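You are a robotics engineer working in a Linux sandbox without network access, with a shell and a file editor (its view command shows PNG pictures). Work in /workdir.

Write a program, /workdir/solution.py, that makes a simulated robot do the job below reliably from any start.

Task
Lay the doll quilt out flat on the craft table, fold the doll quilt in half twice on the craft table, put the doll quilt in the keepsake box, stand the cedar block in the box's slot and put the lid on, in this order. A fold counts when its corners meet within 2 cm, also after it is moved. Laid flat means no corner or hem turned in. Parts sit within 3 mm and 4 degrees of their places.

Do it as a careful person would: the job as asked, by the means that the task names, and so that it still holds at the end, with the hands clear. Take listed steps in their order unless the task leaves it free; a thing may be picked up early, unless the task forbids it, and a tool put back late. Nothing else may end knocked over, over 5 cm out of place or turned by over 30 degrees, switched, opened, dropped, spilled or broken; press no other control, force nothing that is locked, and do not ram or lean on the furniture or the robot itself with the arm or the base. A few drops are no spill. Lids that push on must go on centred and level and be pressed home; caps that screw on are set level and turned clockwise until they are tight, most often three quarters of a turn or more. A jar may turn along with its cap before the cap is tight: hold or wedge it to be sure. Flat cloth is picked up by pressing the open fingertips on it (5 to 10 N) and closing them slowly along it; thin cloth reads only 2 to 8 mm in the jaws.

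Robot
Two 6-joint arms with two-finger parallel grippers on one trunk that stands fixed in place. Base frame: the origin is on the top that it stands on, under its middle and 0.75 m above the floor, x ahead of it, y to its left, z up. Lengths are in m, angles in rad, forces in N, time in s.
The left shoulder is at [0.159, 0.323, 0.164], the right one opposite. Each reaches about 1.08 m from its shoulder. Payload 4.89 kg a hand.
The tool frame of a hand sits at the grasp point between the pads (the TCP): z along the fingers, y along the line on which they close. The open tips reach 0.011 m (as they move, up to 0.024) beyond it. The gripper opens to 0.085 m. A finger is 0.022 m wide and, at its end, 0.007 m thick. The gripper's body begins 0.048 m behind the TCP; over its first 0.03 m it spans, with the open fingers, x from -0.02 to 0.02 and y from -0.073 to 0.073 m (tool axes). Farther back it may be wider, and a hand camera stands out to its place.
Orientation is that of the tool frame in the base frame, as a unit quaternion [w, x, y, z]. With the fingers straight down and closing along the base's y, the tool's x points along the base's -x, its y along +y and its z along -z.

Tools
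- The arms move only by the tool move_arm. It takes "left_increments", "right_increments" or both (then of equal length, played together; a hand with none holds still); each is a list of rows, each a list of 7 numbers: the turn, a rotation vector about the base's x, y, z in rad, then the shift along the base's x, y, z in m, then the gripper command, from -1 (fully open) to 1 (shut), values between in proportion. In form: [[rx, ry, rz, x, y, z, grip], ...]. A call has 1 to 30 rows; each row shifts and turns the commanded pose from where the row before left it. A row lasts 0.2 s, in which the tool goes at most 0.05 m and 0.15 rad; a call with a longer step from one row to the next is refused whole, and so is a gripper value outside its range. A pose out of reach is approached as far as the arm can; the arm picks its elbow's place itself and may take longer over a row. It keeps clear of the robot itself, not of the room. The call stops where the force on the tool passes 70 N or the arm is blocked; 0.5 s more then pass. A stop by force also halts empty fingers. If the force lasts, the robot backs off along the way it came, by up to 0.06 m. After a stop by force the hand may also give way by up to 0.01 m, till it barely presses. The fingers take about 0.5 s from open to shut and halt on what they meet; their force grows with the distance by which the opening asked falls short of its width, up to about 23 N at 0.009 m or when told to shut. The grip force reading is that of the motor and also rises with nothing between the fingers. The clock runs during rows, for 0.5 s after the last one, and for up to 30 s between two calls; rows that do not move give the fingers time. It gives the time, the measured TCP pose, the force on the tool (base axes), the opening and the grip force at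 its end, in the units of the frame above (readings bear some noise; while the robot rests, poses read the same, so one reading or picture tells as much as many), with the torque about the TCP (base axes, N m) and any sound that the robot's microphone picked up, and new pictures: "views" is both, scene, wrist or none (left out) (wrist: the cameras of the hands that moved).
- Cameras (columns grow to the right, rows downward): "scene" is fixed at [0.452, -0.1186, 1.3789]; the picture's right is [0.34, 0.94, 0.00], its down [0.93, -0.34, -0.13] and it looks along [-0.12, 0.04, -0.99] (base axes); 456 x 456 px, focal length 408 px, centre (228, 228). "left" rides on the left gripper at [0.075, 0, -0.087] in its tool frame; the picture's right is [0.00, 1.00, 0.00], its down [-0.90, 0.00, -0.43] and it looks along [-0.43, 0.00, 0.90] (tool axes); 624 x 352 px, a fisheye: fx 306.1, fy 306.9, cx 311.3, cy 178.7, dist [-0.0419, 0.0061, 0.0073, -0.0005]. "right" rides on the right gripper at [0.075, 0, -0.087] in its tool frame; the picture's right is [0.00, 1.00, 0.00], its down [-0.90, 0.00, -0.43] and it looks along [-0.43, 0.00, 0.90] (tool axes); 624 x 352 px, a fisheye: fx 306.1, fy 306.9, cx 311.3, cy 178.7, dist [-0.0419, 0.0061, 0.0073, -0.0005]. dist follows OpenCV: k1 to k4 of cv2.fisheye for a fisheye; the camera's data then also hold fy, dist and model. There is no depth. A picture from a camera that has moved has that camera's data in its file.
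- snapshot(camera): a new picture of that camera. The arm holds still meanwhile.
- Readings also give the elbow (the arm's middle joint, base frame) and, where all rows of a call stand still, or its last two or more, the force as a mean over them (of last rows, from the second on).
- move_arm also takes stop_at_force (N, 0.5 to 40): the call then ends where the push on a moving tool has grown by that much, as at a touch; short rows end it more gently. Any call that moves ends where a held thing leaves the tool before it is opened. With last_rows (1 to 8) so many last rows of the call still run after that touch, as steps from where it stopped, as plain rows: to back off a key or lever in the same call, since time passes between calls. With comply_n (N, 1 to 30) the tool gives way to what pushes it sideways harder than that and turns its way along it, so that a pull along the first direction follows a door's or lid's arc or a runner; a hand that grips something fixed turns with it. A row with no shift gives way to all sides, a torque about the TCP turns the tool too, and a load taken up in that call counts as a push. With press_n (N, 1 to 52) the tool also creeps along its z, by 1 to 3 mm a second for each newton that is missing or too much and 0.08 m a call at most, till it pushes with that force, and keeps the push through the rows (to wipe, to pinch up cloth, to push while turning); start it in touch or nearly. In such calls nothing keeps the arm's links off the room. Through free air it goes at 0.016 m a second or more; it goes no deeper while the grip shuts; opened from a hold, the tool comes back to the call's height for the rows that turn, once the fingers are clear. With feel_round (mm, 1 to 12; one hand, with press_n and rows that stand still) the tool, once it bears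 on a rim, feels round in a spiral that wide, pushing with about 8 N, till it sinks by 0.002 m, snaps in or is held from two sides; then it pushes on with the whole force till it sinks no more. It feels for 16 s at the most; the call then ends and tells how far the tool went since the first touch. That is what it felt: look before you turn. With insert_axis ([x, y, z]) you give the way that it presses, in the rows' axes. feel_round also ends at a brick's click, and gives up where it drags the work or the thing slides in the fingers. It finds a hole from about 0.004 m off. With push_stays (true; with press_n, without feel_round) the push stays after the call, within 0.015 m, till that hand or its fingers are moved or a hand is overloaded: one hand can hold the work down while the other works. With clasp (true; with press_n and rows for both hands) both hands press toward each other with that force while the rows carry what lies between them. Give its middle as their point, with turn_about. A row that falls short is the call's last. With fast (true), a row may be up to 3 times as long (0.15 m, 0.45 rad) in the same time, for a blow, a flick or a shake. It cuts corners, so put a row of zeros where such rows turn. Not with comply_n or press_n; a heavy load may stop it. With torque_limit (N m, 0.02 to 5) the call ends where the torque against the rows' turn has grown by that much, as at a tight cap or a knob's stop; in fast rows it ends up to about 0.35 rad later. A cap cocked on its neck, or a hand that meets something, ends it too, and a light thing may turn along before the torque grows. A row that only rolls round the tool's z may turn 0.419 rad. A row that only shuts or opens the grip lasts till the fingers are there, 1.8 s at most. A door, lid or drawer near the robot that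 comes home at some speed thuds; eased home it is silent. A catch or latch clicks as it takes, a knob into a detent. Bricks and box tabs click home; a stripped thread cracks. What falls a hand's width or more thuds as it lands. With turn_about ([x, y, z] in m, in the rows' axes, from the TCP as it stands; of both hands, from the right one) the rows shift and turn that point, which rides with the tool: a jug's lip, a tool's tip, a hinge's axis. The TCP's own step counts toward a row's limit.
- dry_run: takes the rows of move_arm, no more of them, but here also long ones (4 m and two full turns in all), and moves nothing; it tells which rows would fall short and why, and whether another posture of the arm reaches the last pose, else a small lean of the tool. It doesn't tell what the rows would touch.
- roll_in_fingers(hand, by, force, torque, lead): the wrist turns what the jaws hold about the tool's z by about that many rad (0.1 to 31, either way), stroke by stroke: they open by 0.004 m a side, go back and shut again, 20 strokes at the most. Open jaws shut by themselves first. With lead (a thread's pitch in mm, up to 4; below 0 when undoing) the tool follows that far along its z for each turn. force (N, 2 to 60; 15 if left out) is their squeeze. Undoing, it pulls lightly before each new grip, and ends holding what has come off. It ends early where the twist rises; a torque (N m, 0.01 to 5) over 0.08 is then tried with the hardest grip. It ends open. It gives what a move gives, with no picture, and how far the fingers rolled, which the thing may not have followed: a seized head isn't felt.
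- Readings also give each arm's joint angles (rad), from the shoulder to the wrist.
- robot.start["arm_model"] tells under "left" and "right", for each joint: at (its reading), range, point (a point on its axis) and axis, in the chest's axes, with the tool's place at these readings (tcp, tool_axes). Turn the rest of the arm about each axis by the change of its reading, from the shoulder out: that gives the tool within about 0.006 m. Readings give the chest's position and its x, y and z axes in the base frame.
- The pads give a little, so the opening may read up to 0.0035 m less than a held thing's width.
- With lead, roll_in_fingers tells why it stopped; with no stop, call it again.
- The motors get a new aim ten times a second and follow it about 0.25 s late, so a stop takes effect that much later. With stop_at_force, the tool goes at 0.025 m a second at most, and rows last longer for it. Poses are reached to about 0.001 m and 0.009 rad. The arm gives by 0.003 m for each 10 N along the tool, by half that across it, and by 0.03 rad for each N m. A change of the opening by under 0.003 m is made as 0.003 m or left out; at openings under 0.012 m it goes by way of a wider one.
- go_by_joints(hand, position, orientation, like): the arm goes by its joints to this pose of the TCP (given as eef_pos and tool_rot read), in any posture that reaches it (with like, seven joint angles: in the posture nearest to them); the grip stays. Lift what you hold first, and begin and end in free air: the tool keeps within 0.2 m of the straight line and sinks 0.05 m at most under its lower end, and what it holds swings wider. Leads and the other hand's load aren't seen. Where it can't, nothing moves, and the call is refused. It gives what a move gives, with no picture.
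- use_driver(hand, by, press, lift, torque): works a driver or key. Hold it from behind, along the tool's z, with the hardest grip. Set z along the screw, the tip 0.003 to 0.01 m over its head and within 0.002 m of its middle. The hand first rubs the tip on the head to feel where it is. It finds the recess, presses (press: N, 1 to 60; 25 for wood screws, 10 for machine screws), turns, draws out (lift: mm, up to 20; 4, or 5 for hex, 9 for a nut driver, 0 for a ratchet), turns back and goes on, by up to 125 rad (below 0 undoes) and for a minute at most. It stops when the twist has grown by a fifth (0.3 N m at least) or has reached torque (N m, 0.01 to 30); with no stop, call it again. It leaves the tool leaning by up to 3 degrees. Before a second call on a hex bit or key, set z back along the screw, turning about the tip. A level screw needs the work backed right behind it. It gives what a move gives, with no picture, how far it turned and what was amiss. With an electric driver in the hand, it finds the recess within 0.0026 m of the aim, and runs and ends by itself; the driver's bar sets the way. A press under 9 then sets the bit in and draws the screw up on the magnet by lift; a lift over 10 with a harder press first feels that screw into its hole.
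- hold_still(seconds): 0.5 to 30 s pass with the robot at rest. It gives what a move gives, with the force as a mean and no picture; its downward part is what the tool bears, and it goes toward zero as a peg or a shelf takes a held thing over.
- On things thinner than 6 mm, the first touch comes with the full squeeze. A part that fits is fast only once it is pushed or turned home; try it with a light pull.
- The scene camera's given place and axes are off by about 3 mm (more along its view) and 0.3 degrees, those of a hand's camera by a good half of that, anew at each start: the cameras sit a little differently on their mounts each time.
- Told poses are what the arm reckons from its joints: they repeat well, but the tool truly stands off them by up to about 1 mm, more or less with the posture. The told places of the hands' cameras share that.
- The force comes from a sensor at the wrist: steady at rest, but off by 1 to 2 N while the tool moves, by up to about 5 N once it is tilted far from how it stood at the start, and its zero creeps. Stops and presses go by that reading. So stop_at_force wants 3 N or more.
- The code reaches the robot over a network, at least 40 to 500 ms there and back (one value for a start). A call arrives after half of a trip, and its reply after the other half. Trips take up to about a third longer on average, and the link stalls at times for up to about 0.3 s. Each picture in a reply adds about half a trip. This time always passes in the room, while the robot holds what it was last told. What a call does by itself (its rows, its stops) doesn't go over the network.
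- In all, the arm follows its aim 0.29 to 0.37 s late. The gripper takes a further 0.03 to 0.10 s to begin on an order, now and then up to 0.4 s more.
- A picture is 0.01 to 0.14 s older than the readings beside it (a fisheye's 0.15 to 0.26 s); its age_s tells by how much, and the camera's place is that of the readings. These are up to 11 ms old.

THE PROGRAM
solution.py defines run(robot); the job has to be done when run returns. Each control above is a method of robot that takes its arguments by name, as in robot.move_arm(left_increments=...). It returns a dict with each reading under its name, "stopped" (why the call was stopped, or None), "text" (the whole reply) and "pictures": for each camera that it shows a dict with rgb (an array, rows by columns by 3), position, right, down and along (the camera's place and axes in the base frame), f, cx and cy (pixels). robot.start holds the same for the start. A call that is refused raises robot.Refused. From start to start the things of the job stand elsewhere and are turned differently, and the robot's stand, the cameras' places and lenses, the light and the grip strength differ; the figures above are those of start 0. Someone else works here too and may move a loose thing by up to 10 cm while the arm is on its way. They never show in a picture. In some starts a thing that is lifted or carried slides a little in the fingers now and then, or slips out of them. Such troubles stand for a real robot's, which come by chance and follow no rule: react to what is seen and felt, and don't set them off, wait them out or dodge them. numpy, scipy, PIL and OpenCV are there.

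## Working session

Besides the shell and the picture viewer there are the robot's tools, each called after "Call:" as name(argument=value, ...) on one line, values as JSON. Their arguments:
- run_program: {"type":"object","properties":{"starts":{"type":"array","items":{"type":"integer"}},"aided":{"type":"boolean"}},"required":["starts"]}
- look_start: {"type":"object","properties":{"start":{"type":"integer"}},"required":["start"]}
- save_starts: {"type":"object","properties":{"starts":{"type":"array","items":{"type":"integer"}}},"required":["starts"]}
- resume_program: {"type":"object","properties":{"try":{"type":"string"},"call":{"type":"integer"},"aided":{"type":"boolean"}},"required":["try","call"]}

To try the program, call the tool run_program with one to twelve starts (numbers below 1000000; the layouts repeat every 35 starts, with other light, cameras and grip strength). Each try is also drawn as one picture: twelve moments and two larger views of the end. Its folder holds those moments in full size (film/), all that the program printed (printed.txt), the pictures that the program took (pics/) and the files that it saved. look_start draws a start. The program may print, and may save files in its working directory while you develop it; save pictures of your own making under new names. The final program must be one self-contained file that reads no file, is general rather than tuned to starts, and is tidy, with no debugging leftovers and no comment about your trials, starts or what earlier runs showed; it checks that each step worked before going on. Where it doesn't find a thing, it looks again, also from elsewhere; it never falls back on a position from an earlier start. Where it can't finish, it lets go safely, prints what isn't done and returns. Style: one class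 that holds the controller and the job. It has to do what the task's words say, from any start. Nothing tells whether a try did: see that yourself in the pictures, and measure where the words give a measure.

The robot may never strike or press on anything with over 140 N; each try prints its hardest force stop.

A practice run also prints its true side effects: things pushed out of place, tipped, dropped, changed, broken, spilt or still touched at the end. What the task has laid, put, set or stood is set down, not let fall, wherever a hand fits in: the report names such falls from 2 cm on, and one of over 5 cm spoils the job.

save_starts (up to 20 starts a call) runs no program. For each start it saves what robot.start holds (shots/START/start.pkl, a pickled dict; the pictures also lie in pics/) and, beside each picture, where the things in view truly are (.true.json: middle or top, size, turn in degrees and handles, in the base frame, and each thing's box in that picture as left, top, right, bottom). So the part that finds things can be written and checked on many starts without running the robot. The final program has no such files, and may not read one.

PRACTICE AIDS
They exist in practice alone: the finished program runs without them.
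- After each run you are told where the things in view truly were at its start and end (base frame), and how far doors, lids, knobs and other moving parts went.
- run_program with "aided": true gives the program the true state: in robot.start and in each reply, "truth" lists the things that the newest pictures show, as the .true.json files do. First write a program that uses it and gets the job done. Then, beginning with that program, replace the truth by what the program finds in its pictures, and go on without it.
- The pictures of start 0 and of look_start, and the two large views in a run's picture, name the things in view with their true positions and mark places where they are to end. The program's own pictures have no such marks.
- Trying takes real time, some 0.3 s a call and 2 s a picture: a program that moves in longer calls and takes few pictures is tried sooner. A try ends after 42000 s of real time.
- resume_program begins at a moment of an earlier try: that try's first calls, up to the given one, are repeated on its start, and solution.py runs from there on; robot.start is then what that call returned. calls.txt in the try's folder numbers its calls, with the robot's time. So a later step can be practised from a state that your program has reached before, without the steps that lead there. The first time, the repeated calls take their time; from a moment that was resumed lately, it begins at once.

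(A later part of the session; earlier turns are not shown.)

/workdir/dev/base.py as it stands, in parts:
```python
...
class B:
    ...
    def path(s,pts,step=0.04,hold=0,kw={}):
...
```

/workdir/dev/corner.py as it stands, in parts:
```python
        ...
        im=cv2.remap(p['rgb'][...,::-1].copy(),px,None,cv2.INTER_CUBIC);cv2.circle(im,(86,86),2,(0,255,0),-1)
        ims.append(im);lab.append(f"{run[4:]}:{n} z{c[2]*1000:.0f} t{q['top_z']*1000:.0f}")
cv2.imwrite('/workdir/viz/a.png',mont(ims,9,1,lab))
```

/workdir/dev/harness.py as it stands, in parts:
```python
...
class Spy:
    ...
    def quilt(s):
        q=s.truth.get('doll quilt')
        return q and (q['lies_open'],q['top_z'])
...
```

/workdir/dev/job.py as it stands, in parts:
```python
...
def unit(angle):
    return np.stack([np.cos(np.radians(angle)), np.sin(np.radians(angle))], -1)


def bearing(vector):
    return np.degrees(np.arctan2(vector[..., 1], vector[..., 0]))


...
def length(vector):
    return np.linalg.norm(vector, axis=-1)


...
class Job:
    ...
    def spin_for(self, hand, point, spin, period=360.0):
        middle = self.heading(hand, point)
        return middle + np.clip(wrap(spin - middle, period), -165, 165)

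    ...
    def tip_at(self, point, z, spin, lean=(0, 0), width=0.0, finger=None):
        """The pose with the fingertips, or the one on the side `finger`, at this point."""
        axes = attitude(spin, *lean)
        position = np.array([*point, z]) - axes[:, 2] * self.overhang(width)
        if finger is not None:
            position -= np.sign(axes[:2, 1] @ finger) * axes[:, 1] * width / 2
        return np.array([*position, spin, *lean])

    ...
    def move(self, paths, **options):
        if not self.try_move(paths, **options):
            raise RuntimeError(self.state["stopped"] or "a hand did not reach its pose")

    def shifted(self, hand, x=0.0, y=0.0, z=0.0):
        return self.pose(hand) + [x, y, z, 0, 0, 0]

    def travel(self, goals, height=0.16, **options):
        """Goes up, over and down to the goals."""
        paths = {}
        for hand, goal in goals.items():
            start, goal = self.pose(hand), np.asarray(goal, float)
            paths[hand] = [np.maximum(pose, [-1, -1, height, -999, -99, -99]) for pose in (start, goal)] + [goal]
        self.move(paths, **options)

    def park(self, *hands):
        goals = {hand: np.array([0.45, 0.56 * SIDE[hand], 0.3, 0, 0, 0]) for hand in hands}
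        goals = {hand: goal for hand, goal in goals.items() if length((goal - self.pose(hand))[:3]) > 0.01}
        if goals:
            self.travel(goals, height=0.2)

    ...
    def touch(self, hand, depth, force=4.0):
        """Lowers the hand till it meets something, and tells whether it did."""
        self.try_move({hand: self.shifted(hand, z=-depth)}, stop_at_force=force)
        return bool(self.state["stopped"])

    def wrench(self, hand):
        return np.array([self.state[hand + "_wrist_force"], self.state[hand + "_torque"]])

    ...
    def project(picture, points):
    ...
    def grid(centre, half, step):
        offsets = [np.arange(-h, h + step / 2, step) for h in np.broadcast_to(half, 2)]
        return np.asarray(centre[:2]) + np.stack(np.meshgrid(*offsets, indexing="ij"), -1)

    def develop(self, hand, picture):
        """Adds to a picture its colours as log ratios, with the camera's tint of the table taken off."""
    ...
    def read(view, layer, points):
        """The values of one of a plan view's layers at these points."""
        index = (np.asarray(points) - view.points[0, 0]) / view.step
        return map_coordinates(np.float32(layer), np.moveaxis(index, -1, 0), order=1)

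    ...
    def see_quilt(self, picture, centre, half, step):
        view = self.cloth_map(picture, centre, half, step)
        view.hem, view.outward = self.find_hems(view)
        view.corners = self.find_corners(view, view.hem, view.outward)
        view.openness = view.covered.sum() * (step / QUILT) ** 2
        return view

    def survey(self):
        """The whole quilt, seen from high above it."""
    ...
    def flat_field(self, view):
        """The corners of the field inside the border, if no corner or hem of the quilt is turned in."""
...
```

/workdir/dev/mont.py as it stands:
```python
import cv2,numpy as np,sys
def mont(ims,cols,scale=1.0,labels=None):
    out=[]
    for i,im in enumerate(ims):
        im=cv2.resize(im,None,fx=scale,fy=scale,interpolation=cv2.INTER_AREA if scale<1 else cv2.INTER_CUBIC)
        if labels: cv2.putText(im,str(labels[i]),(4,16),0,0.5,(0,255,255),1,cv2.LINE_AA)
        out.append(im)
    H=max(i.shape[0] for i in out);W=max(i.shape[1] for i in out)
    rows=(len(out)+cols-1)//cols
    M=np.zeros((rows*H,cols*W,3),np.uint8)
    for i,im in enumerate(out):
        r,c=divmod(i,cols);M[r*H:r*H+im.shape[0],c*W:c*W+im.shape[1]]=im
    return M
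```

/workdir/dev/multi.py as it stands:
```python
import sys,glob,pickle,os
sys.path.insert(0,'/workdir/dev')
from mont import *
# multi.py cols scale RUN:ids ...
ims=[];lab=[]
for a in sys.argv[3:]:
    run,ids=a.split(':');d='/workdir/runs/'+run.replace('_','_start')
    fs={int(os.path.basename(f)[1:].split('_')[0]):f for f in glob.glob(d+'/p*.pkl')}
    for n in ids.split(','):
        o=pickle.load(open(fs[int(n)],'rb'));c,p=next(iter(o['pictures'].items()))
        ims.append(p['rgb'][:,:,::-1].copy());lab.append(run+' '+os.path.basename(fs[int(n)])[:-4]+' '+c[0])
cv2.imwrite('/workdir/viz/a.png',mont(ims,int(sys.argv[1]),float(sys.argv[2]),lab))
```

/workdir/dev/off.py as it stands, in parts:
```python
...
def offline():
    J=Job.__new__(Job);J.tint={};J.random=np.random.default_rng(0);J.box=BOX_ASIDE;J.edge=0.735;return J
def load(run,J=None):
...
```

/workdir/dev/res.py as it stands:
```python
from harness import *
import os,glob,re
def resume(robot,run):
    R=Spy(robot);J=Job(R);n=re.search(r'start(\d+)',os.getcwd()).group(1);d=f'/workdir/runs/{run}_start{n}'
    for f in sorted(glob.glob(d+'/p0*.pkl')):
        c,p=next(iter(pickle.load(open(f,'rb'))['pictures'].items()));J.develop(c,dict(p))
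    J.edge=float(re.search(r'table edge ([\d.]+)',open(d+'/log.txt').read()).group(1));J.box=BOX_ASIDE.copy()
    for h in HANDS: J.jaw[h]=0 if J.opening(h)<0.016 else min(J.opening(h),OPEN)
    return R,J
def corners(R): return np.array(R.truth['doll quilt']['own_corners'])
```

View /workdir/viz/a.png

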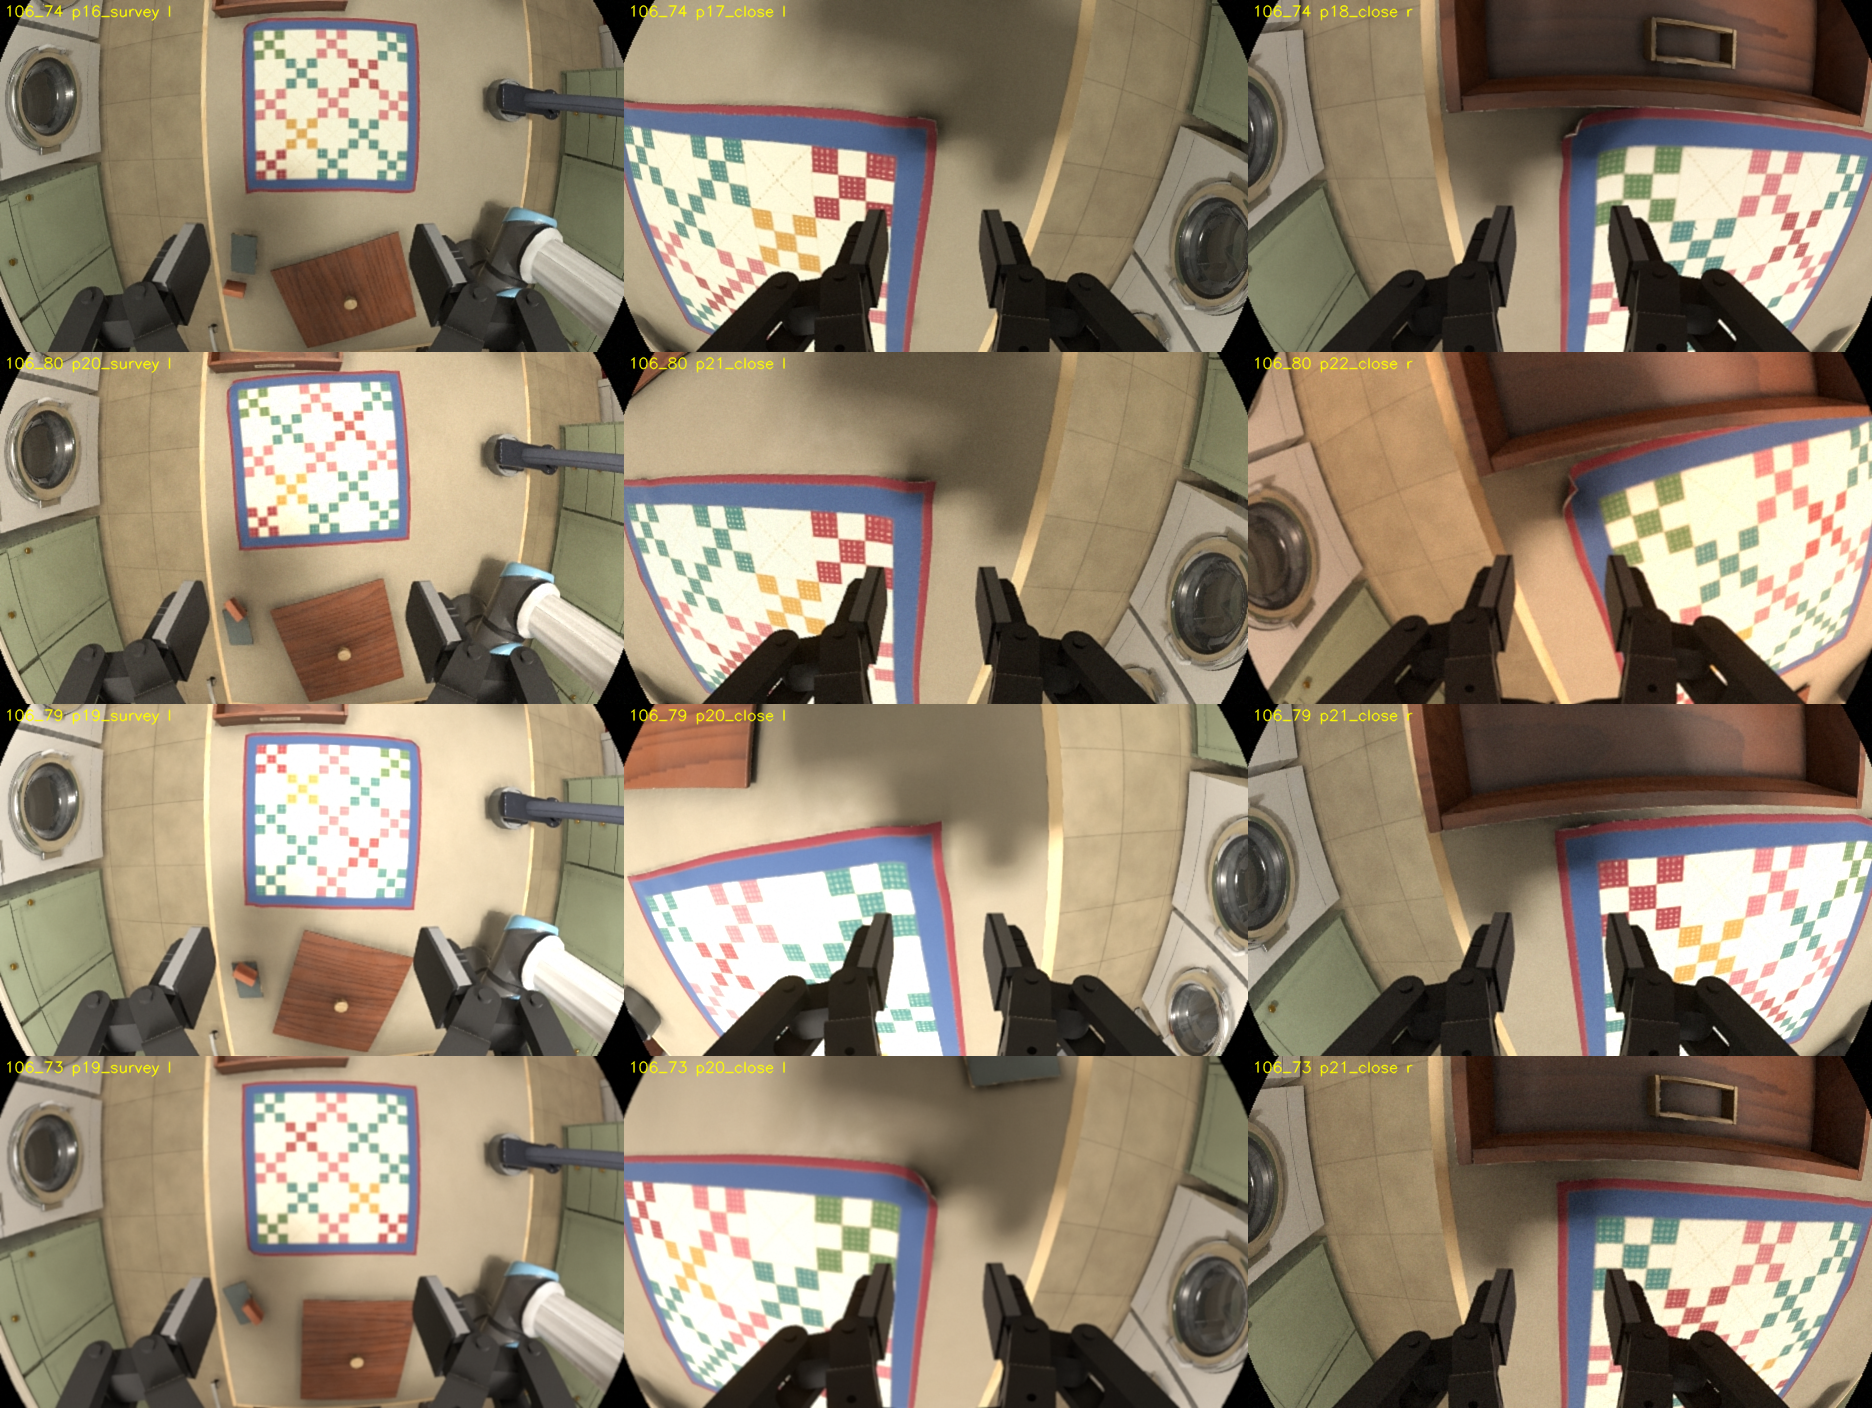

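```bash
cd /workdir; cat dev/off.py; cat > dev/t_kink.py <<'E'
import sys;sys.path.insert(0,'/workdir/dev')
from off import *
import glob,re,os
for run in sys.argv[1:]:
  for d in sorted(glob.glob(f'/workdir/runs/{run}_start*')):
    J,P=load(os.path.basename(d));log=open(d+'/log.txt').read()
    pin=re.findall(r"^  pinched (.*)",log,re.M)
    print('==',d[14:])
    for f in sorted(glob.glob(d+'/k*.pkl'),key=lambda f:int(os.path.basename(f)[1:-4]))[:5]:
        n=int(os.path.basename(f)[1:-4]);holds,toward=pickle.load(open(f,'rb'))
        c=np.array(P[n]['truth']['doll quilt']['own_corners'])
        s=''
        for h,(p,o,sp) in holds.items():
            dd=length(c[:,:2]-p);k=dd.argmin();s+=f' {h[0]}: c{k} {dd[k]*1000:.0f}mm z{c[k,2]*1000:.0f}'
        print('  ',n,'open',P[n]['truth']['doll quilt']['lies_open'],'z',np.round(c[:,2]*1000).astype(int),'t',toward,s)
E
python dev/t_kink.py 106
```

```text
import sys,glob,pickle,os
sys.path.insert(0,'/workdir/dev')
from harness import *
from mont import mont
def offline():
    J=Job.__new__(Job);J.tint={};J.random=np.random.default_rng(0);J.box=BOX_ASIDE;J.edge=0.735;return J
def load(run,J=None):
    J=J or offline();out={}
    for f in sorted(glob.glob(f'/workdir/runs/{run}/p*.pkl')):
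        o=pickle.load(open(f,'rb'));c,p=next(iter(o['pictures'].items()))
        if c=='scene': continue
        p=J.develop(c,dict(p));p['truth']={t['name']:t for t in o.get('truth') or [] if 'centre' in t};p['tag']=os.path.basename(f)[:-4];p['cam']=c
        out[int(os.path.basename(f)[1:].split('_')[0])]=p
    return J,out
== 106_start103
   7 open 0.3 z [ 1  6 18  2] t 1  l: c1 23mm z6
   9 open 0.39 z [ 1 18  1  4] t -1  l: c3 22mm z4 r: c0 62mm z1
   12 open 0.82 z [1 1 4 4] t -1  l: c3 31mm z4 r: c0 64mm z1
   15 open 0.79 z [1 1 2 3] t 1  l: c2 117mm z2 r: c1 72mm z1
   18 open 0.81 z [4 1 3 1] t 1  l: c2 33mm z3 r: c1 130mm z1
== 106_start70
   6 open 0.19 z [ 1 26 25  1] t 1  l: c2 10mm z25 r: c3 19mm z1
   9 open 0.3 z [ 1 15 42  1] t 1  l: c1 17mm z15 r: c3 51mm z1
   12 open 0.45 z [ 1 11 24  1] t 1  l: c2 17mm z24 r: c3 14mm z1
   20 open 0.92 z [1 8 1 1] t -1  l: c1 23mm z8 r: c0 21mm z1
== 106_start71
   9 open 0.23 z [ 1 23  1  2] t -1  l: c2 27mm z1
   11 open 0.28 z [4 9 1 1] t 1  l: c2 18mm z1 r: c1 35mm z9
   14 open 0.75 z [2 7 1 1] t 1  l: c2 24mm z1 r: c1 8mm z7
   18 open 0.76 z [ 2 14  1  1] t 1  l: c3 20mm z1 r: c2 14mm z1
== 106_start72
   6 open 0.29 z [1 7 1 1] t -1  l: c2 77mm z1 r: c3 50mm z1
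   9 open 0.86 z [1 9 2 1] t 1  l: c1 54mm z9 r: c0 28mm z1
   12 open 0.89 z [ 1 33  1  1] t -1  l: c3 22mm z1 r: c0 17mm z1
== 106_start73
   7 open 0.24 z [ 1 15  1  1] t -1  r: c3 9mm z1
   9 open 0.48 z [1 1 3 1] t -1  l: c3 30mm z1 r: c0 103mm z1
   12 open 0.72 z [1 1 8 1] t 1  l: c2 18mm z8 r: c1 60mm z1
   15 open 0.68 z [ 9 14 17 16] t 1  l: c3 16mm z16 r: c2 17mm z17
   19 open 1.0 z [ 1  2  2 15] t 1  l: c3 16mm z15 r: c2 25mm z2
== 106_start74
   7 open 0.24 z [ 1 28  1  1] t 1  l: c3 44mm z1
   9 open 0.38 z [1 3 5 1] t -1  l: c1 23mm z3 r: c3 50mm z1
   12 open 0.55 z [ 7  1 12 11] t 1  l: c0 23mm z7 r: c3 27mm z11
   16 open 1.0 z [13  1  1 17] t 1  l: c0 26mm z13 r: c3 21mm z17
   20 open 1.0 z [11  1  1 21] t 1  l: c0 38mm z11 r: c3 17mm z21
== 106_start77
   7 open 0.29 z [ 1 24  1  1] t -1  l: c2 21mm z1 r: c3 23mm z1
== 106_start78
   8 open 0.28 z [1 6 1 1] t -1  l: c2 57mm z1 r: c3 50mm z1
   11 open 0.82 z [ 4 10 10  1] t 1  l: c0 24mm z4 r: c3 21mm z1
== 106_start79
   6 open 0.24 z [ 1 25  1  1] t 1  r: c3 13mm z1
   8 open 0.59 z [1 1 1 3] t -1  l: c1 23mm z1 r: c2 91mm z1
   12 open 0.84 z [1 1 6 1] t 1  l: c1 20mm z1 r: c0 23mm z1
   15 open 0.95 z [1 1 1 1] t 1  l: c1 25mm z1 r: c0 28mm z1
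   19 open 1.0 z [ 1  1  1 12] t 1  l: c1 25mm z1 r: c0 20mm z1
== 106_start80
   7 open 0.26 z [ 1 33  1  3] t -1  l: c2 20mm z1 r: c3 127mm z3
   10 open 0.8 z [1 3 1 1] t 1  l: c1 26mm z3 r: c0 30mm z1
   16 open 0.9 z [ 1  5  1 13] t 1  l: c0 20mm z1 r: c3 11mm z13
   20 open 1.0 z [ 1  1  1 14] t 1  l: c0 20mm z1 r: c3 19mm z14
   24 open 1.0 z [ 1  1  1 17] t 1  l: c0 16mm z1 r: c3 19mm z17
== 106_start82
   5 open 0.28 z [ 1 24  1  5] t -1  l: c2 60mm z1 r: c3 22mm z5
   9 open 0.91 z [1 1 1 1] t -1  l: c2 93mm z1 r: c3 119mm z1
   12 open 0.72 z [3 1 1 1] t 1  l: c2 19mm z1 r: c1 21mm z1
== 106_start97
   6 open 0.22 z [ 1 14  1  3] t 1  l: c1 19mm z14
   8 open 0.22 z [ 1 14  1  3] t 1  l: c1 20mm z14
   10 open 0.22 z [ 1 14  1  3] t 1  l: c1 23mm z14
   12 open 0.22 z [ 1 14  1  3] t 1  l: c1 18mm z14
   14 open 0.22 z [ 1 14  1  3] t 1  l: c1 16mm z14
```

```bash
cd /workdir; cat > dev/corner2.py <<'E'
import sys;sys.path.insert(0,'/workdir/dev')
from off import *
# corner2.py RUN_start:lo-hi:k
ims=[];lab=[]
for a in sys.argv[1:]:
    run,n0,k=a.split(':');k=int(k);J,P=load(run.replace('_','_start'));lo,hi=map(int,n0.split('-'))
    for n in range(lo,hi+1):
        p=P.get(n);q=p and p['truth'].get('doll quilt')
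        if not q: continue
        c=np.array(q['own_corners'][k]);d=length(p['position']-c)
        if p['position'][2]<0.3 and d>0.3: continue
        g=J.grid(c,0.06,0.0007);px=J.project(p,np.insert(g,2,0.003,-1)).astype(np.float32)
        im=cv2.remap(p['rgb'][...,::-1].copy(),px,None,cv2.INTER_CUBIC);cv2.circle(im,(86,86),1,(0,255,0),-1)
        ims.append(im);lab.append(f"{run[4:]}:{n} z{c[2]*1000:.0f} t{q['top_z']*1000:.0f}")
cv2.imwrite('/workdir/viz/a.png',mont(ims,9,1,lab))
E
python dev/corner2.py 106_79:6-19:3 106_73:7-20:3 106_74:7-18:3 106_80:10-22:3 && echo ok
```

```text
ok
```

View /workdir/viz/a.png

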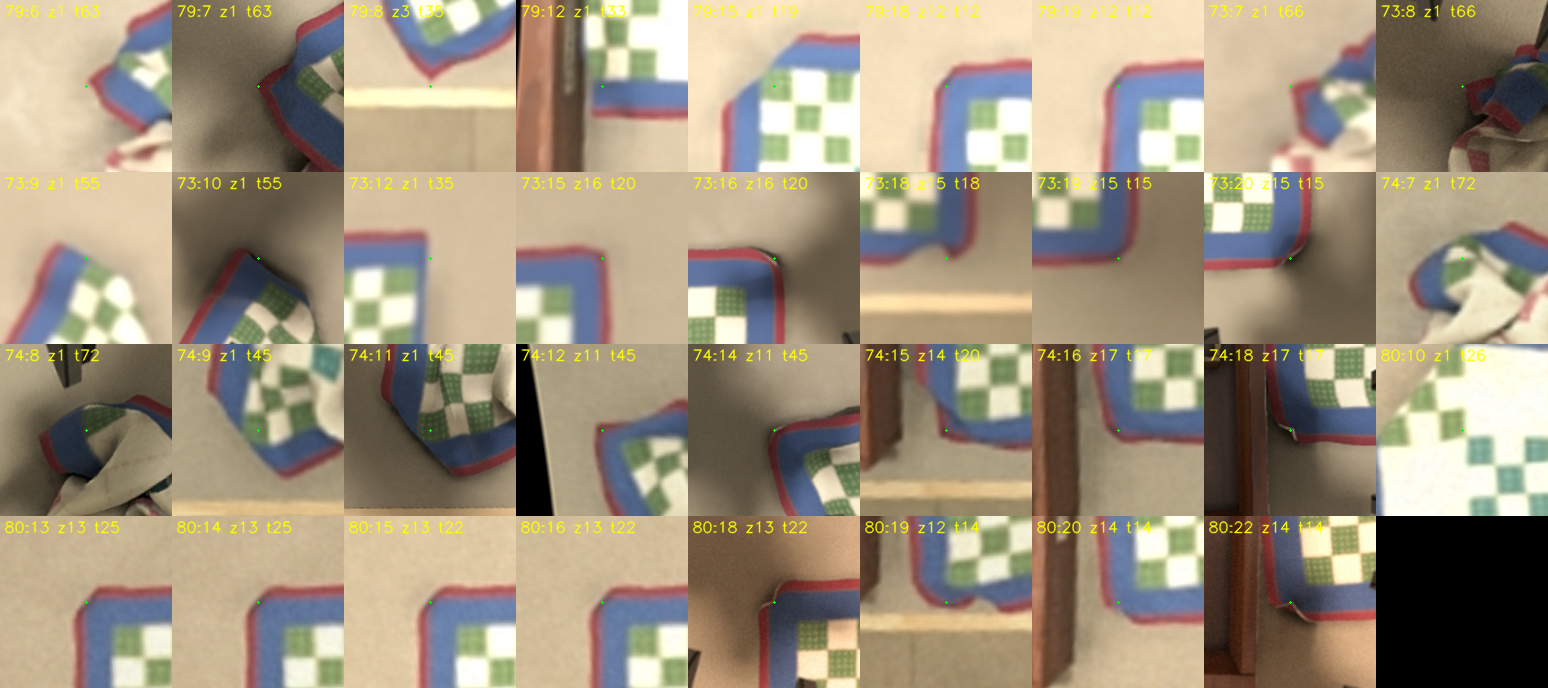

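```bash
cd /workdir; grep -n snapshot runs/106_start80/calls.txt | sed -n '13p;20p'; grep -n snapshot runs/106_start74/calls.txt | sed -n '16p;20p'; cat > solution.py <<'E'
import sys;sys.path.insert(0,'/workdir/dev')
from res import *
@guarded
def run(robot):
    R,J=resume(robot,'106');J.survey();c=corners(R);print(c[3],R.quilt())
    m=c[:,:2].mean(0);out=unit(bearing(c[3,:2]-m));tip=c[3,:2]+0.012*out
    hand='right' if tip[1]<0.05 else 'left';J.park(*[h for h in HANDS if h!=hand])
    spin=J.spin_for(hand,tip,bearing(out),180)
    def show(t): R.tag=t;R.snapshot(camera=hand);print(t,corners(R)[3],R.quilt(),J.wrench(hand)[0])
    J.travel({hand:J.tip_at(tip-0.05*out,0.006,spin)},jaw=0);show('start')
    J.move({hand:J.tip_at(tip-0.008*out,0.006,spin)},speed=0.04);show('swept')
    J.touch(hand,0.01);show('pressed')
    J.move({hand:J.shifted(hand,z=0.06)},speed=0.05);show('up')
    R.hold_still(seconds=3);show('later')
E
```

```text
92:92 220.9 s snapshot
151:151 372.8 s snapshot
127:127 296.7 s snapshot
169:169 395.0 s snapshot
```

Call:
resume_program(try="runs/106_start80", call=92, aided=true)

```text
start 80: the program ran to its end; ended at 254 s after 19 calls; force stops 0; side effects: none; picture: runs/107_start80/film.png
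truly, at the start (base frame, m): doll quilt middle [0.353, 0.1, 0.023], its own corners [[0.377, 0.072, 0.001], [0.442, 0.182, 0.033], [0.361, 0.223, 0.001], [0.324, 0.015, 0.003]], 26% lying open; craft table top [0.29, 0.1, 0.0], turned 90.0 degrees; keepsake box top [0.469, -0.134, 0.006], turned 168.0 degrees; keepsake box middle [0.465, -0.153, 0.032], turned 168.0 degrees; cedar block middle [0.619, 0.359, 0.028], turned -51.0 degrees; keepsake box lid middle [0.372, 0.475, 0.022], turned -163.0 degrees; cedar block board middle [0.625, 0.421, 0.004], turned 95.0 degrees
truly, at the end (base frame, m): doll quilt middle [0.47, 0.093, 0.003], its own corners [[0.624, -0.086, 0.001], [0.634, 0.164, 0.017], [0.292, 0.284, 0.001], [0.289, -0.084, 0.012]], 85% lying open; craft table top [0.29, 0.1, 0.0], turned 90.0 degrees; keepsake box top [0.521, -0.292, 0.006], turned 179.0 degrees; keepsake box middle [0.52, -0.311, 0.032], turned 179.0 degrees; cedar block middle [0.619, 0.359, 0.028], turned -51.0 degrees; keepsake box lid middle [0.372, 0.475, 0.022], turned -163.0 degrees; cedar block board middle [0.625, 0.421, 0.004], turned 95.0 degrees
[ 0.296 -0.076  0.013] (0.85, 0.025)
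start [ 0.296 -0.076  0.013] (0.85, 0.025) [ 0.1 -0.5 -0.1]
swept [ 0.286 -0.089  0.005] (0.85, 0.025) [ 0.4  0.9 -0.8]
pressed [ 0.286 -0.089  0.001] (0.85, 0.025) [0.  0.1 0.5]
up [ 0.289 -0.084  0.012] (0.85, 0.025) [ 0.2  0.2 -0.5]
later [ 0.289 -0.084  0.012] (0.85, 0.025) [ 0.2  0.2 -0.5]
```

```bash
cd /workdir; cat > dev/t_short.py <<'E'
import sys;sys.path.insert(0,'/workdir/dev')
from off import *
import glob,re,os
for run in sys.argv[1:]:
  for d in sorted(glob.glob(f'/workdir/runs/{run}_start*')):
    log=open(d+'/log.txt').read();ns=[int(n) for n in re.findall(r"^smoothed (\d+)",log,re.M) if int(n)<60]
    J=offline();fs={int(os.path.basename(f)[1:].split('_')[0]):f for f in glob.glob(d+'/p*.pkl')}
    def pic(n):
        o=pickle.load(open(fs[n],'rb'));c,p=next(iter(o['pictures'].items()));p=J.develop(c,dict(p));p['truth']={t['name']:t for t in o.get('truth') or [] if 'centre' in t};return p
    for n in range(1,8): pic(n)
    s=''
    for n in ns:
        p=pic(n);v=J.see_quilt(p,p['position'][:2],(0.33,0.25),0.002)
        if v.openness<0.8 or len(v.hem)<100: s+=f' {n}:-';continue
        J.flat_field(v);sh,cs=J.dev_short;c=np.array(p['truth']['doll quilt']['own_corners'])
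        s+=f' {n}:['
        for a,b in zip(sh,cs):
            k=length(c[:,:2]-b).argmin();t=length(c[k,:2]-b)
            if a>0.009 or t>0.011: s+=f'c{k} {a*1000:.0f}/{t*1000:.0f} z{c[k,2]*1000:.0f};'
        s+=']'
    print(d[14:],s)
E
python dev/t_short.py 098 099 106
```

```text
098_start110  37:[c3 52/67 z1;] 42:[c3 46/57 z1;] 53:[c3 38/58 z1;]
098_start46  16:[] 21:[c3 9/10 z10;] 25:[] 29:[c3 9/9 z11;] 34:[c3 10/10 z10;]
098_start47  14:[c0 58/111 z1;] 18:[]
098_start48  18:[c3 10/9 z2;] 20:[c1 9/7 z1;]
098_start49  15:[]
098_start50  14:[] 19:[c3 30/38 z1;] 26:[c3 28/12 z1;] 31:[] 35:[]
098_start51  13:[]
098_start52  16:[c3 28/32 z1;] 28:[c3 20/21 z1;c0 9/9 z1;] 30:[c3 14/31 z1;c2 19/45 z1;] 38:[]
098_start53  15:[]
098_start54  17:[c3 58/104 z6;c0 9/25 z1;] 22:[c2 8/11 z5;]
098_start55  19:[]
098_start76  11:[]
099_start57  14:[c1 76/104 z1;] 19:[] 57:[c3 15/18 z15;c2 124/177 z1;c1 11/23 z1;]
099_start58  14:[]
099_start59  17:[c3 8/13 z22;]
099_start61  14:[] 18:[]
099_start62  33:[c3 9/4 z1;]
099_start64  16:[]
099_start65  14:[c3 13/16 z14;] 18:[]
099_start67  17:[]
099_start68  29:[c2 88/78 z1;] 33:[c2 1/12 z25;]
099_start69  13:[] 48:[]
099_start91  14:[] 41:[]
099_start95  10:[]
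106_start103  28:[c2 26/25 z2;] 32:[c3 38/51 z1;] 36:[]
106_start70  20:[c0 11/14 z1;c3 40/41 z1;] 26:[c3 12/13 z6;]
106_start71  22:[]
106_start72  17:[]
106_start73  19:[c3 15/14 z15;] 23:[c3 12/17 z18;] 27:[c3 14/11 z15;] 31:[c3 15/17 z16;] 38:[c3 12/12 z12;c0 12/14 z7;] 42:[c3 12/11 z12;c0 17/13 z4;] 46:[]
106_start74  16:[c3 14/18 z17;] 20:[c3 15/21 z21;] 24:[c3 16/22 z20;] 28:[c3 15/19 z17;] 32:[c3 17/21 z24;] 37:[c3 20/25 z21;] 41:[c3 17/24 z22;] 45:[c3 19/25 z22;] 49:[c3 16/22 z23;]
106_start77  11:[c3 8/12 z6;]
106_start78  15:[]
106_start79  19:[c3 17/21 z12;] 23:[c3 15/19 z12;] 27:[c3 13/17 z12;] 31:[c3 14/17 z12;] 35:[c3 13/17 z12;] 39:[c3 12/16 z12;] 43:[c3 12/17 z12;]
106_start80  16:[c3 16/16 z13;c1 44/101 z5;] 20:[c3 14/20 z14;] 24:[c3 17/18 z17;] 28:[c3 16/19 z20;] 32:[c3 19/22 z24;] 36:[c3 17/20 z22;] 40:[c3 17/20 z23;] 44:[c3 19/22 z24;] 48:[c3 16/18 z21;]
106_start82  9:[c3 38/42 z1;c0 16/57 z1;c2 27/40 z1;] 16:[]
106_start97  25:[c3 8/15 z20;c0 30/25 z1;] 29:[c2 11/15 z10;c3 19/27 z18;] 33:[c2 9/10 z2;c3 21/26 z24;] 37:[c2 10/11 z2;c3 17/24 z14;]
```

```bash
cd /workdir; grep -B3 -A3 "passed its limit" runs/106_start73/log.txt runs/106_start78/log.txt runs/106_start79/log.txt | cut -c14-200; grep -n snapshot runs/106_start78/calls.txt | sed -n '14p'; n=$(grep -n snapshot runs/106_start78/calls.txt | sed -n '14p' | cut -d: -f1); sed -n "$n,$((n+10))p" runs/106_start78/calls.txt | cut -c1-250;  n=$(grep -n snapshot runs/106_start73/calls.txt | sed -n '22p' | cut -d: -f1); sed -n "$n,$((n+10))p" runs/106_start73/calls.txt | cut -c1-250; tail -8 runs/106_start82/log.txt | cut -c1-250; python dev/multi.py 3 1.0 106_97:6,7,9 106_82:19,21,22 && echo ok
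```

```text
t73/log.txt-  pinched {'left': 0.0027, 'right': 0.0027}
t73/log.txt-  spread 0.3196001408009702
t73/log.txt-laid 22 466.4 (1.0, 0.018) corners 3 open 1.03 toward 1
t73/log.txt:   stopped 22 survey stopped in row 1 (left hand): the force on the tool passed its limit at 81 N (the readings are from after the stop); the
t73/log.txt-  dragged {'left': array([-0.6, -0.2,  0.7]), 'right': array([-1. ,  0. ,  2.7])}
t73/log.txt-smoothed 23 495.1 (1.0, 0.018) corners 3 flat False [ 4.  6. 13.  4.]
t73/log.txt-  edge {'left': [-3.1, 1.2, 12.3, 8.1], 'right': [-1.7, 1.2, 8.6, -0.8]}

t73/log.txt-  pinched {'left': 0.0024, 'right': 0.0033}
t73/log.txt-  spread 0.304
t73/log.txt-laid 41 945.6 (0.99, 0.016) corners 2 open 1.01 toward 1
t73/log.txt:   stopped 41 survey stopped in row 1 (left hand): the force on the tool passed its limit at 82 N (the readings are from after the stop); the
t73/log.txt-  dragged {'left': array([-0.7,  0.3, -0.4]), 'right': array([-0.7,  0.1,  2. ])}
t73/log.txt-smoothed 42 973.9 (0.99, 0.016) corners 2 flat False [ 7. 15. 15.  5.]
t73/log.txt-  edge {'left': [-2.9, 1.1, 9.4, 6.4], 'right': [-3.3, 1.5, 10.8, 5.4]}

t78/log.txt-  pinched {'left': 0.0024, 'right': 0.0024}
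t78/log.txt-  spread 0.3543
t78/log.txt-laid 14 242.8 (1.0, 0.014) corners 3 open 1.01 toward 1
t78/log.txt:   stopped 14 survey stopped in row 2 (left hand): the force on the tool passed its limit at 82 N (the readings are from after the stop); the
t78/log.txt-  dragged {'left': array([-0.1, -0.3,  0.6]), 'right': array([-0.5,  0.1,  1.6])}
t78/log.txt-smoothed 15 270.8 (1.0, 0.014) corners 4 flat True [3. 3. 6. 6.]
t78/log.txt-  across 87.31706189481865 [0.    0.    0.671 0.   ]

t79/log.txt-  spread 0.21030002377555737
t79/log.txt-laid 12 244.6 (0.84, 0.033) corners 1 open 0.85 toward -1
t79/log.txt-  edge {'left': [-2.5, 1.7, 9.8, 8.2], 'right': [-3.3, 2.6, 9.1, 8.5]}
t79/log.txt:   stopped 14 close stopped in row 3 (left hand): the force on the tool passed its limit at 82 N (the readings are from after the stop); the
t79/log.txt-  pinched {'left': 0.0031, 'right': 0.0021}
t79/log.txt-  spread 0.3595000139082056
t79/log.txt-laid 15 311.7 (0.95, 0.019) corners 1 open 0.99 toward 1
99:99 242.9 s snapshot
99 242.9 s snapshot
100 251.4 s move_arm
101 253.3 s move_arm
102 255.1 s move_arm
103 256.3 s move_arm
104 257.2 s move_arm
105 258.3 s move_arm
106 262.9 s move_arm
107 269.7 s move_arm
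108 270.8 s hold_still
109 270.9 s snapshot
186 466.6 s snapshot
187 475.3 s move_arm
188 477.2 s move_arm
189 479.2 s move_arm
190 480.4 s move_arm
191 481.3 s move_arm
192 482.6 s move_arm
193 487.0 s move_arm
194 493.9 s move_arm
195 495.1 s hold_still
196 495.2 s snapshot
  top pinched {'left': 0.0025, 'right': 0.0025}
  spread 0.34231590672944195
FOLD half 20 441.6 true 15 excess [19.  2.] bare 16 whole 0.86 tip 8 corners [[634, 106, 1], [620, 112, 1], [246, 114, 1], [260, 109, 1]]
  edge {'right': [-2.4, 2.6, 8.3, 10.9]}
  pinched {'right': 0.0031}
  far corner [0.635 0.117] [0.647 0.134] 88.27197208643726
    raised 22 tips [635, 117, 104] [597, -16, 83] w 0.0707 0.0031 f [0.6 0.  0.4] [-1.6 -0.1 -1.1] corners [646, 97, 1] [624, 75, 4] [259, 101, 1] [272, 97, 1]
FAILED 22 480.9 the quilt's end is not in the fingers
ok
```

View /workdir/viz/a.png

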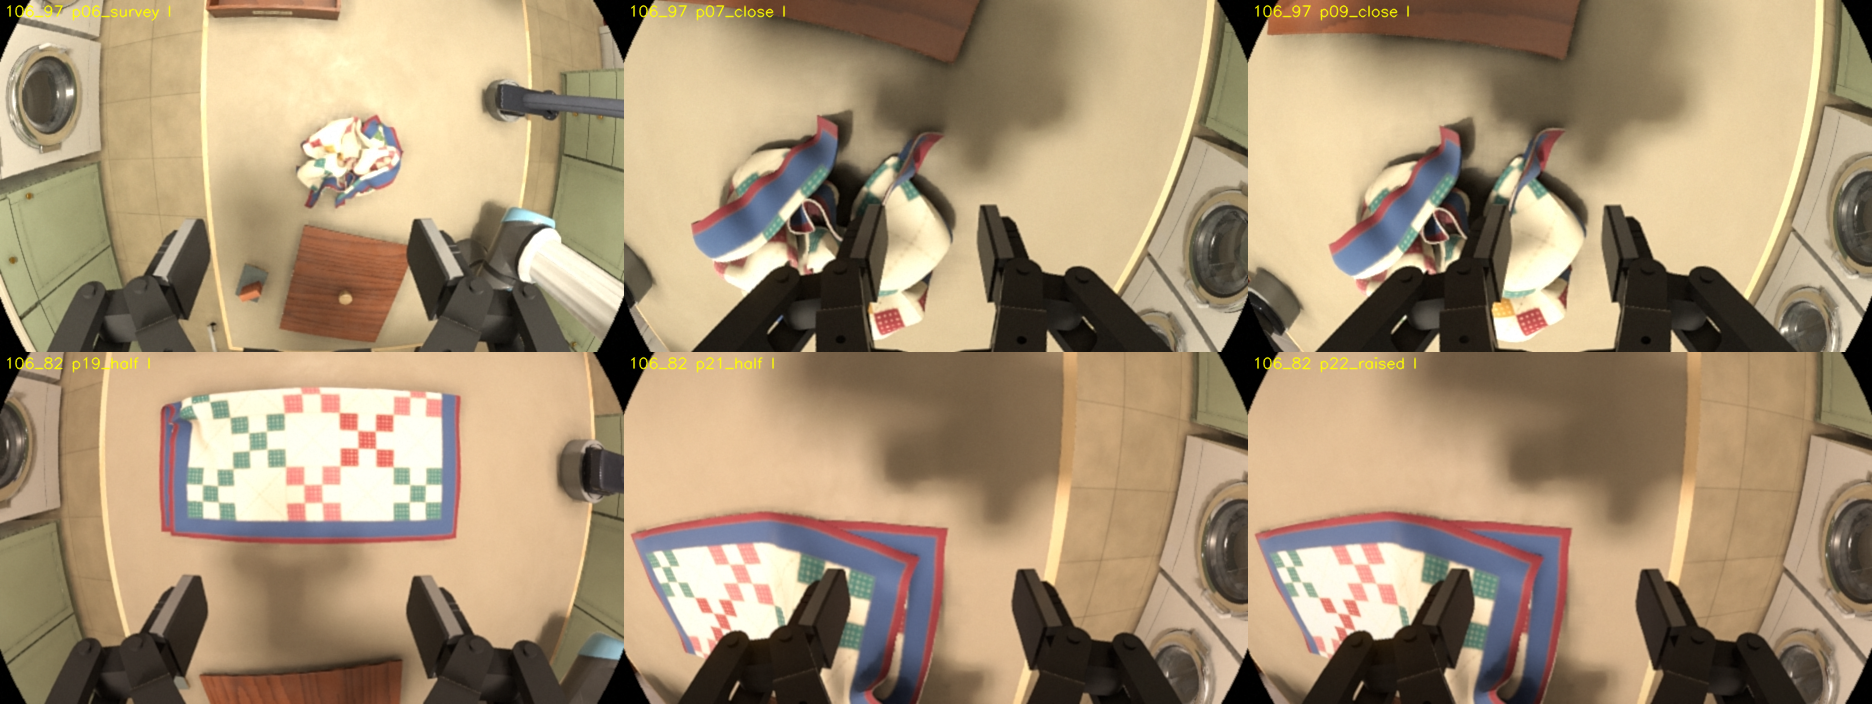

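```bash
cd /workdir; for s in 70 71 72 77 78 82 103; do echo "$s $(grep -A4 'top pinched.*right.*' runs/106_start$s/log.txt | grep -A4 "left.*right" | tail -5 | cut -c1-70 | tr '\n' ' ') $(grep raised runs/106_start$s/log.txt | sed 's/.*corners//')"; done; cat dev/t_crease.py; python dev/t_crease.py 106 && echo ok
```

```text
70   top pinched {'left': 0.0026, 'right': 0.0026}   spread 0.342795682586581 FOLD half 30 645.6 true 16 excess [17.  3.] bare 9 whole 0.90 tip 13 c   edge {'right': [-2.4, 2.8, 8.5, 12.9]}   pinched {'right': 0.0029}   [630, 109, 1] [258, 105, 1] [255, 109, 2] [618, 108, 4]
71   top pinched {'left': 0.0024, 'right': 0.0024}   spread 0.34204422228711895 FOLD half 26 579.4 true 7 excess [13.  4.] bare 8 whole 0.92 tip 6 cor   edge {'right': [-1.8, 2.3, 9.9, 1.0]}   pinched {'right': 0.0024}   [254, 113, 5] [255, 107, 1] [629, 106, 1] [630, 106, 3]
72   top pinched {'left': 0.0023, 'right': 0.0023}   spread 0.33940713015492174 FOLD half 21 440.9 true 7 excess [14.  3.] bare 10 whole 0.92 tip 8 co   edge {'right': [-2.8, 2.5, 9.4, 11.8]}   pinched {'right': 0.0023}   [627, 106, 3] [628, 110, 6] [253, 111, 3] [256, 107, 1]
77   top pinched {'left': 0.0023, 'right': 0.0023}   spread 0.3418032913826314 FOLD half 15 273.6 true 8 excess [13.  4.] bare 7 whole 0.95 tip 9 cor   edge {'right': [-1.8, 3.1, 9.4, 6.1]}   pinched {'right': 0.0023}   [628, 114, 1] [627, 113, 3] [251, 110, 2] [254, 103, 1]
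78   top pinched {'left': 0.0024, 'right': 0.0024}   spread 0.33811536492741645 FOLD half 19 345.1 true 13 excess [11.  0.] bare 11 whole 0.88 tip 6 c   edge {'right': [-2.6, 3.2, 9.1, -1.0]}   pinched {'right': 0.0024}   [253, 109, 12] [254, 104, 1] [631, 105, 1] [622, 106, 5]
82   top pinched {'left': 0.0025, 'right': 0.0025}   spread 0.34231590672944195 FOLD half 20 441.6 true 15 excess [19.  2.] bare 16 whole 0.86 tip 8 c   edge {'right': [-2.4, 2.6, 8.3, 10.9]}   pinched {'right': 0.0031}   [646, 97, 1] [624, 75, 4] [259, 101, 1] [272, 97, 1]
103   top pinched {'left': 0.0023, 'right': 0.0023}   spread 0.33991153260811846 FOLD half 40 929.3 true 7 excess [16.  5.] bare 9 whole 0.94 tip 8 cor   edge {'right': [-2.5, 2.2, 8.5, -2.4]}   pinched {'right': 0.0023}   [254, 110, 3] [258, 105, 1] [632, 108, 1] [629, 110, 1]
from seq import *
ims=[];lab=[]
for a in sys.argv[1:]:
    run,n=a.split(':');n=int(n);J,P,d=some(run,lambda k,f:k in(n-1,n))
    vs=[J.see_folded(P[k],FOLDED,0) for k in(n-1,n)];f=np.mean([J.fit_sides(v,v.contrast,v.outline) for v in vs],0)
    across=bearing(f[2]-f[1]);ahead,aside=unit(across-90),unit(across);pinch=f[1]-0.022*ahead
    p=P[n];g=J.grid(pinch+[-0.015,0.02],0.06,0.0005);px=J.project(p,np.insert(g,2,0.005,-1)).astype(np.float32)
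    im=cv2.remap(p['rgb'][...,::-1].copy(),px,None,cv2.INTER_CUBIC);F=lambda q:tuple(np.int32((q-g[0,0])/0.0005)[::-1].tolist())
    for a0,a1 in((-0.011,-0.004),(0.03,0.037)): cv2.rectangle(im,F(pinch+a0*aside-0.011*ahead),F(pinch+a1*aside+0.011*ahead),(255,0,0))
    ims.append(im);lab.append(f"{a[4:]} y{pinch[1]*1000:.0f}")
cv2.imwrite('/workdir/viz/a.png',mont(ims,6,1,lab))Traceback (most recent call last):
  File "/workdir/dev/t_crease.py", line 4, in <module>
    run,n=a.split(':');n=int(n);J,P,d=some(run,lambda k,f:k in(n-1,n))
    ^^^^^
ValueError: not enough values to unpack (expected 2, got 1)
```

```bash
cd /workdir; python dev/t_crease.py 106_70:30 106_71:26 106_72:21 106_77:15 106_78:19 106_82:20 106_103:40 && echo ok
```

```text
ok
```

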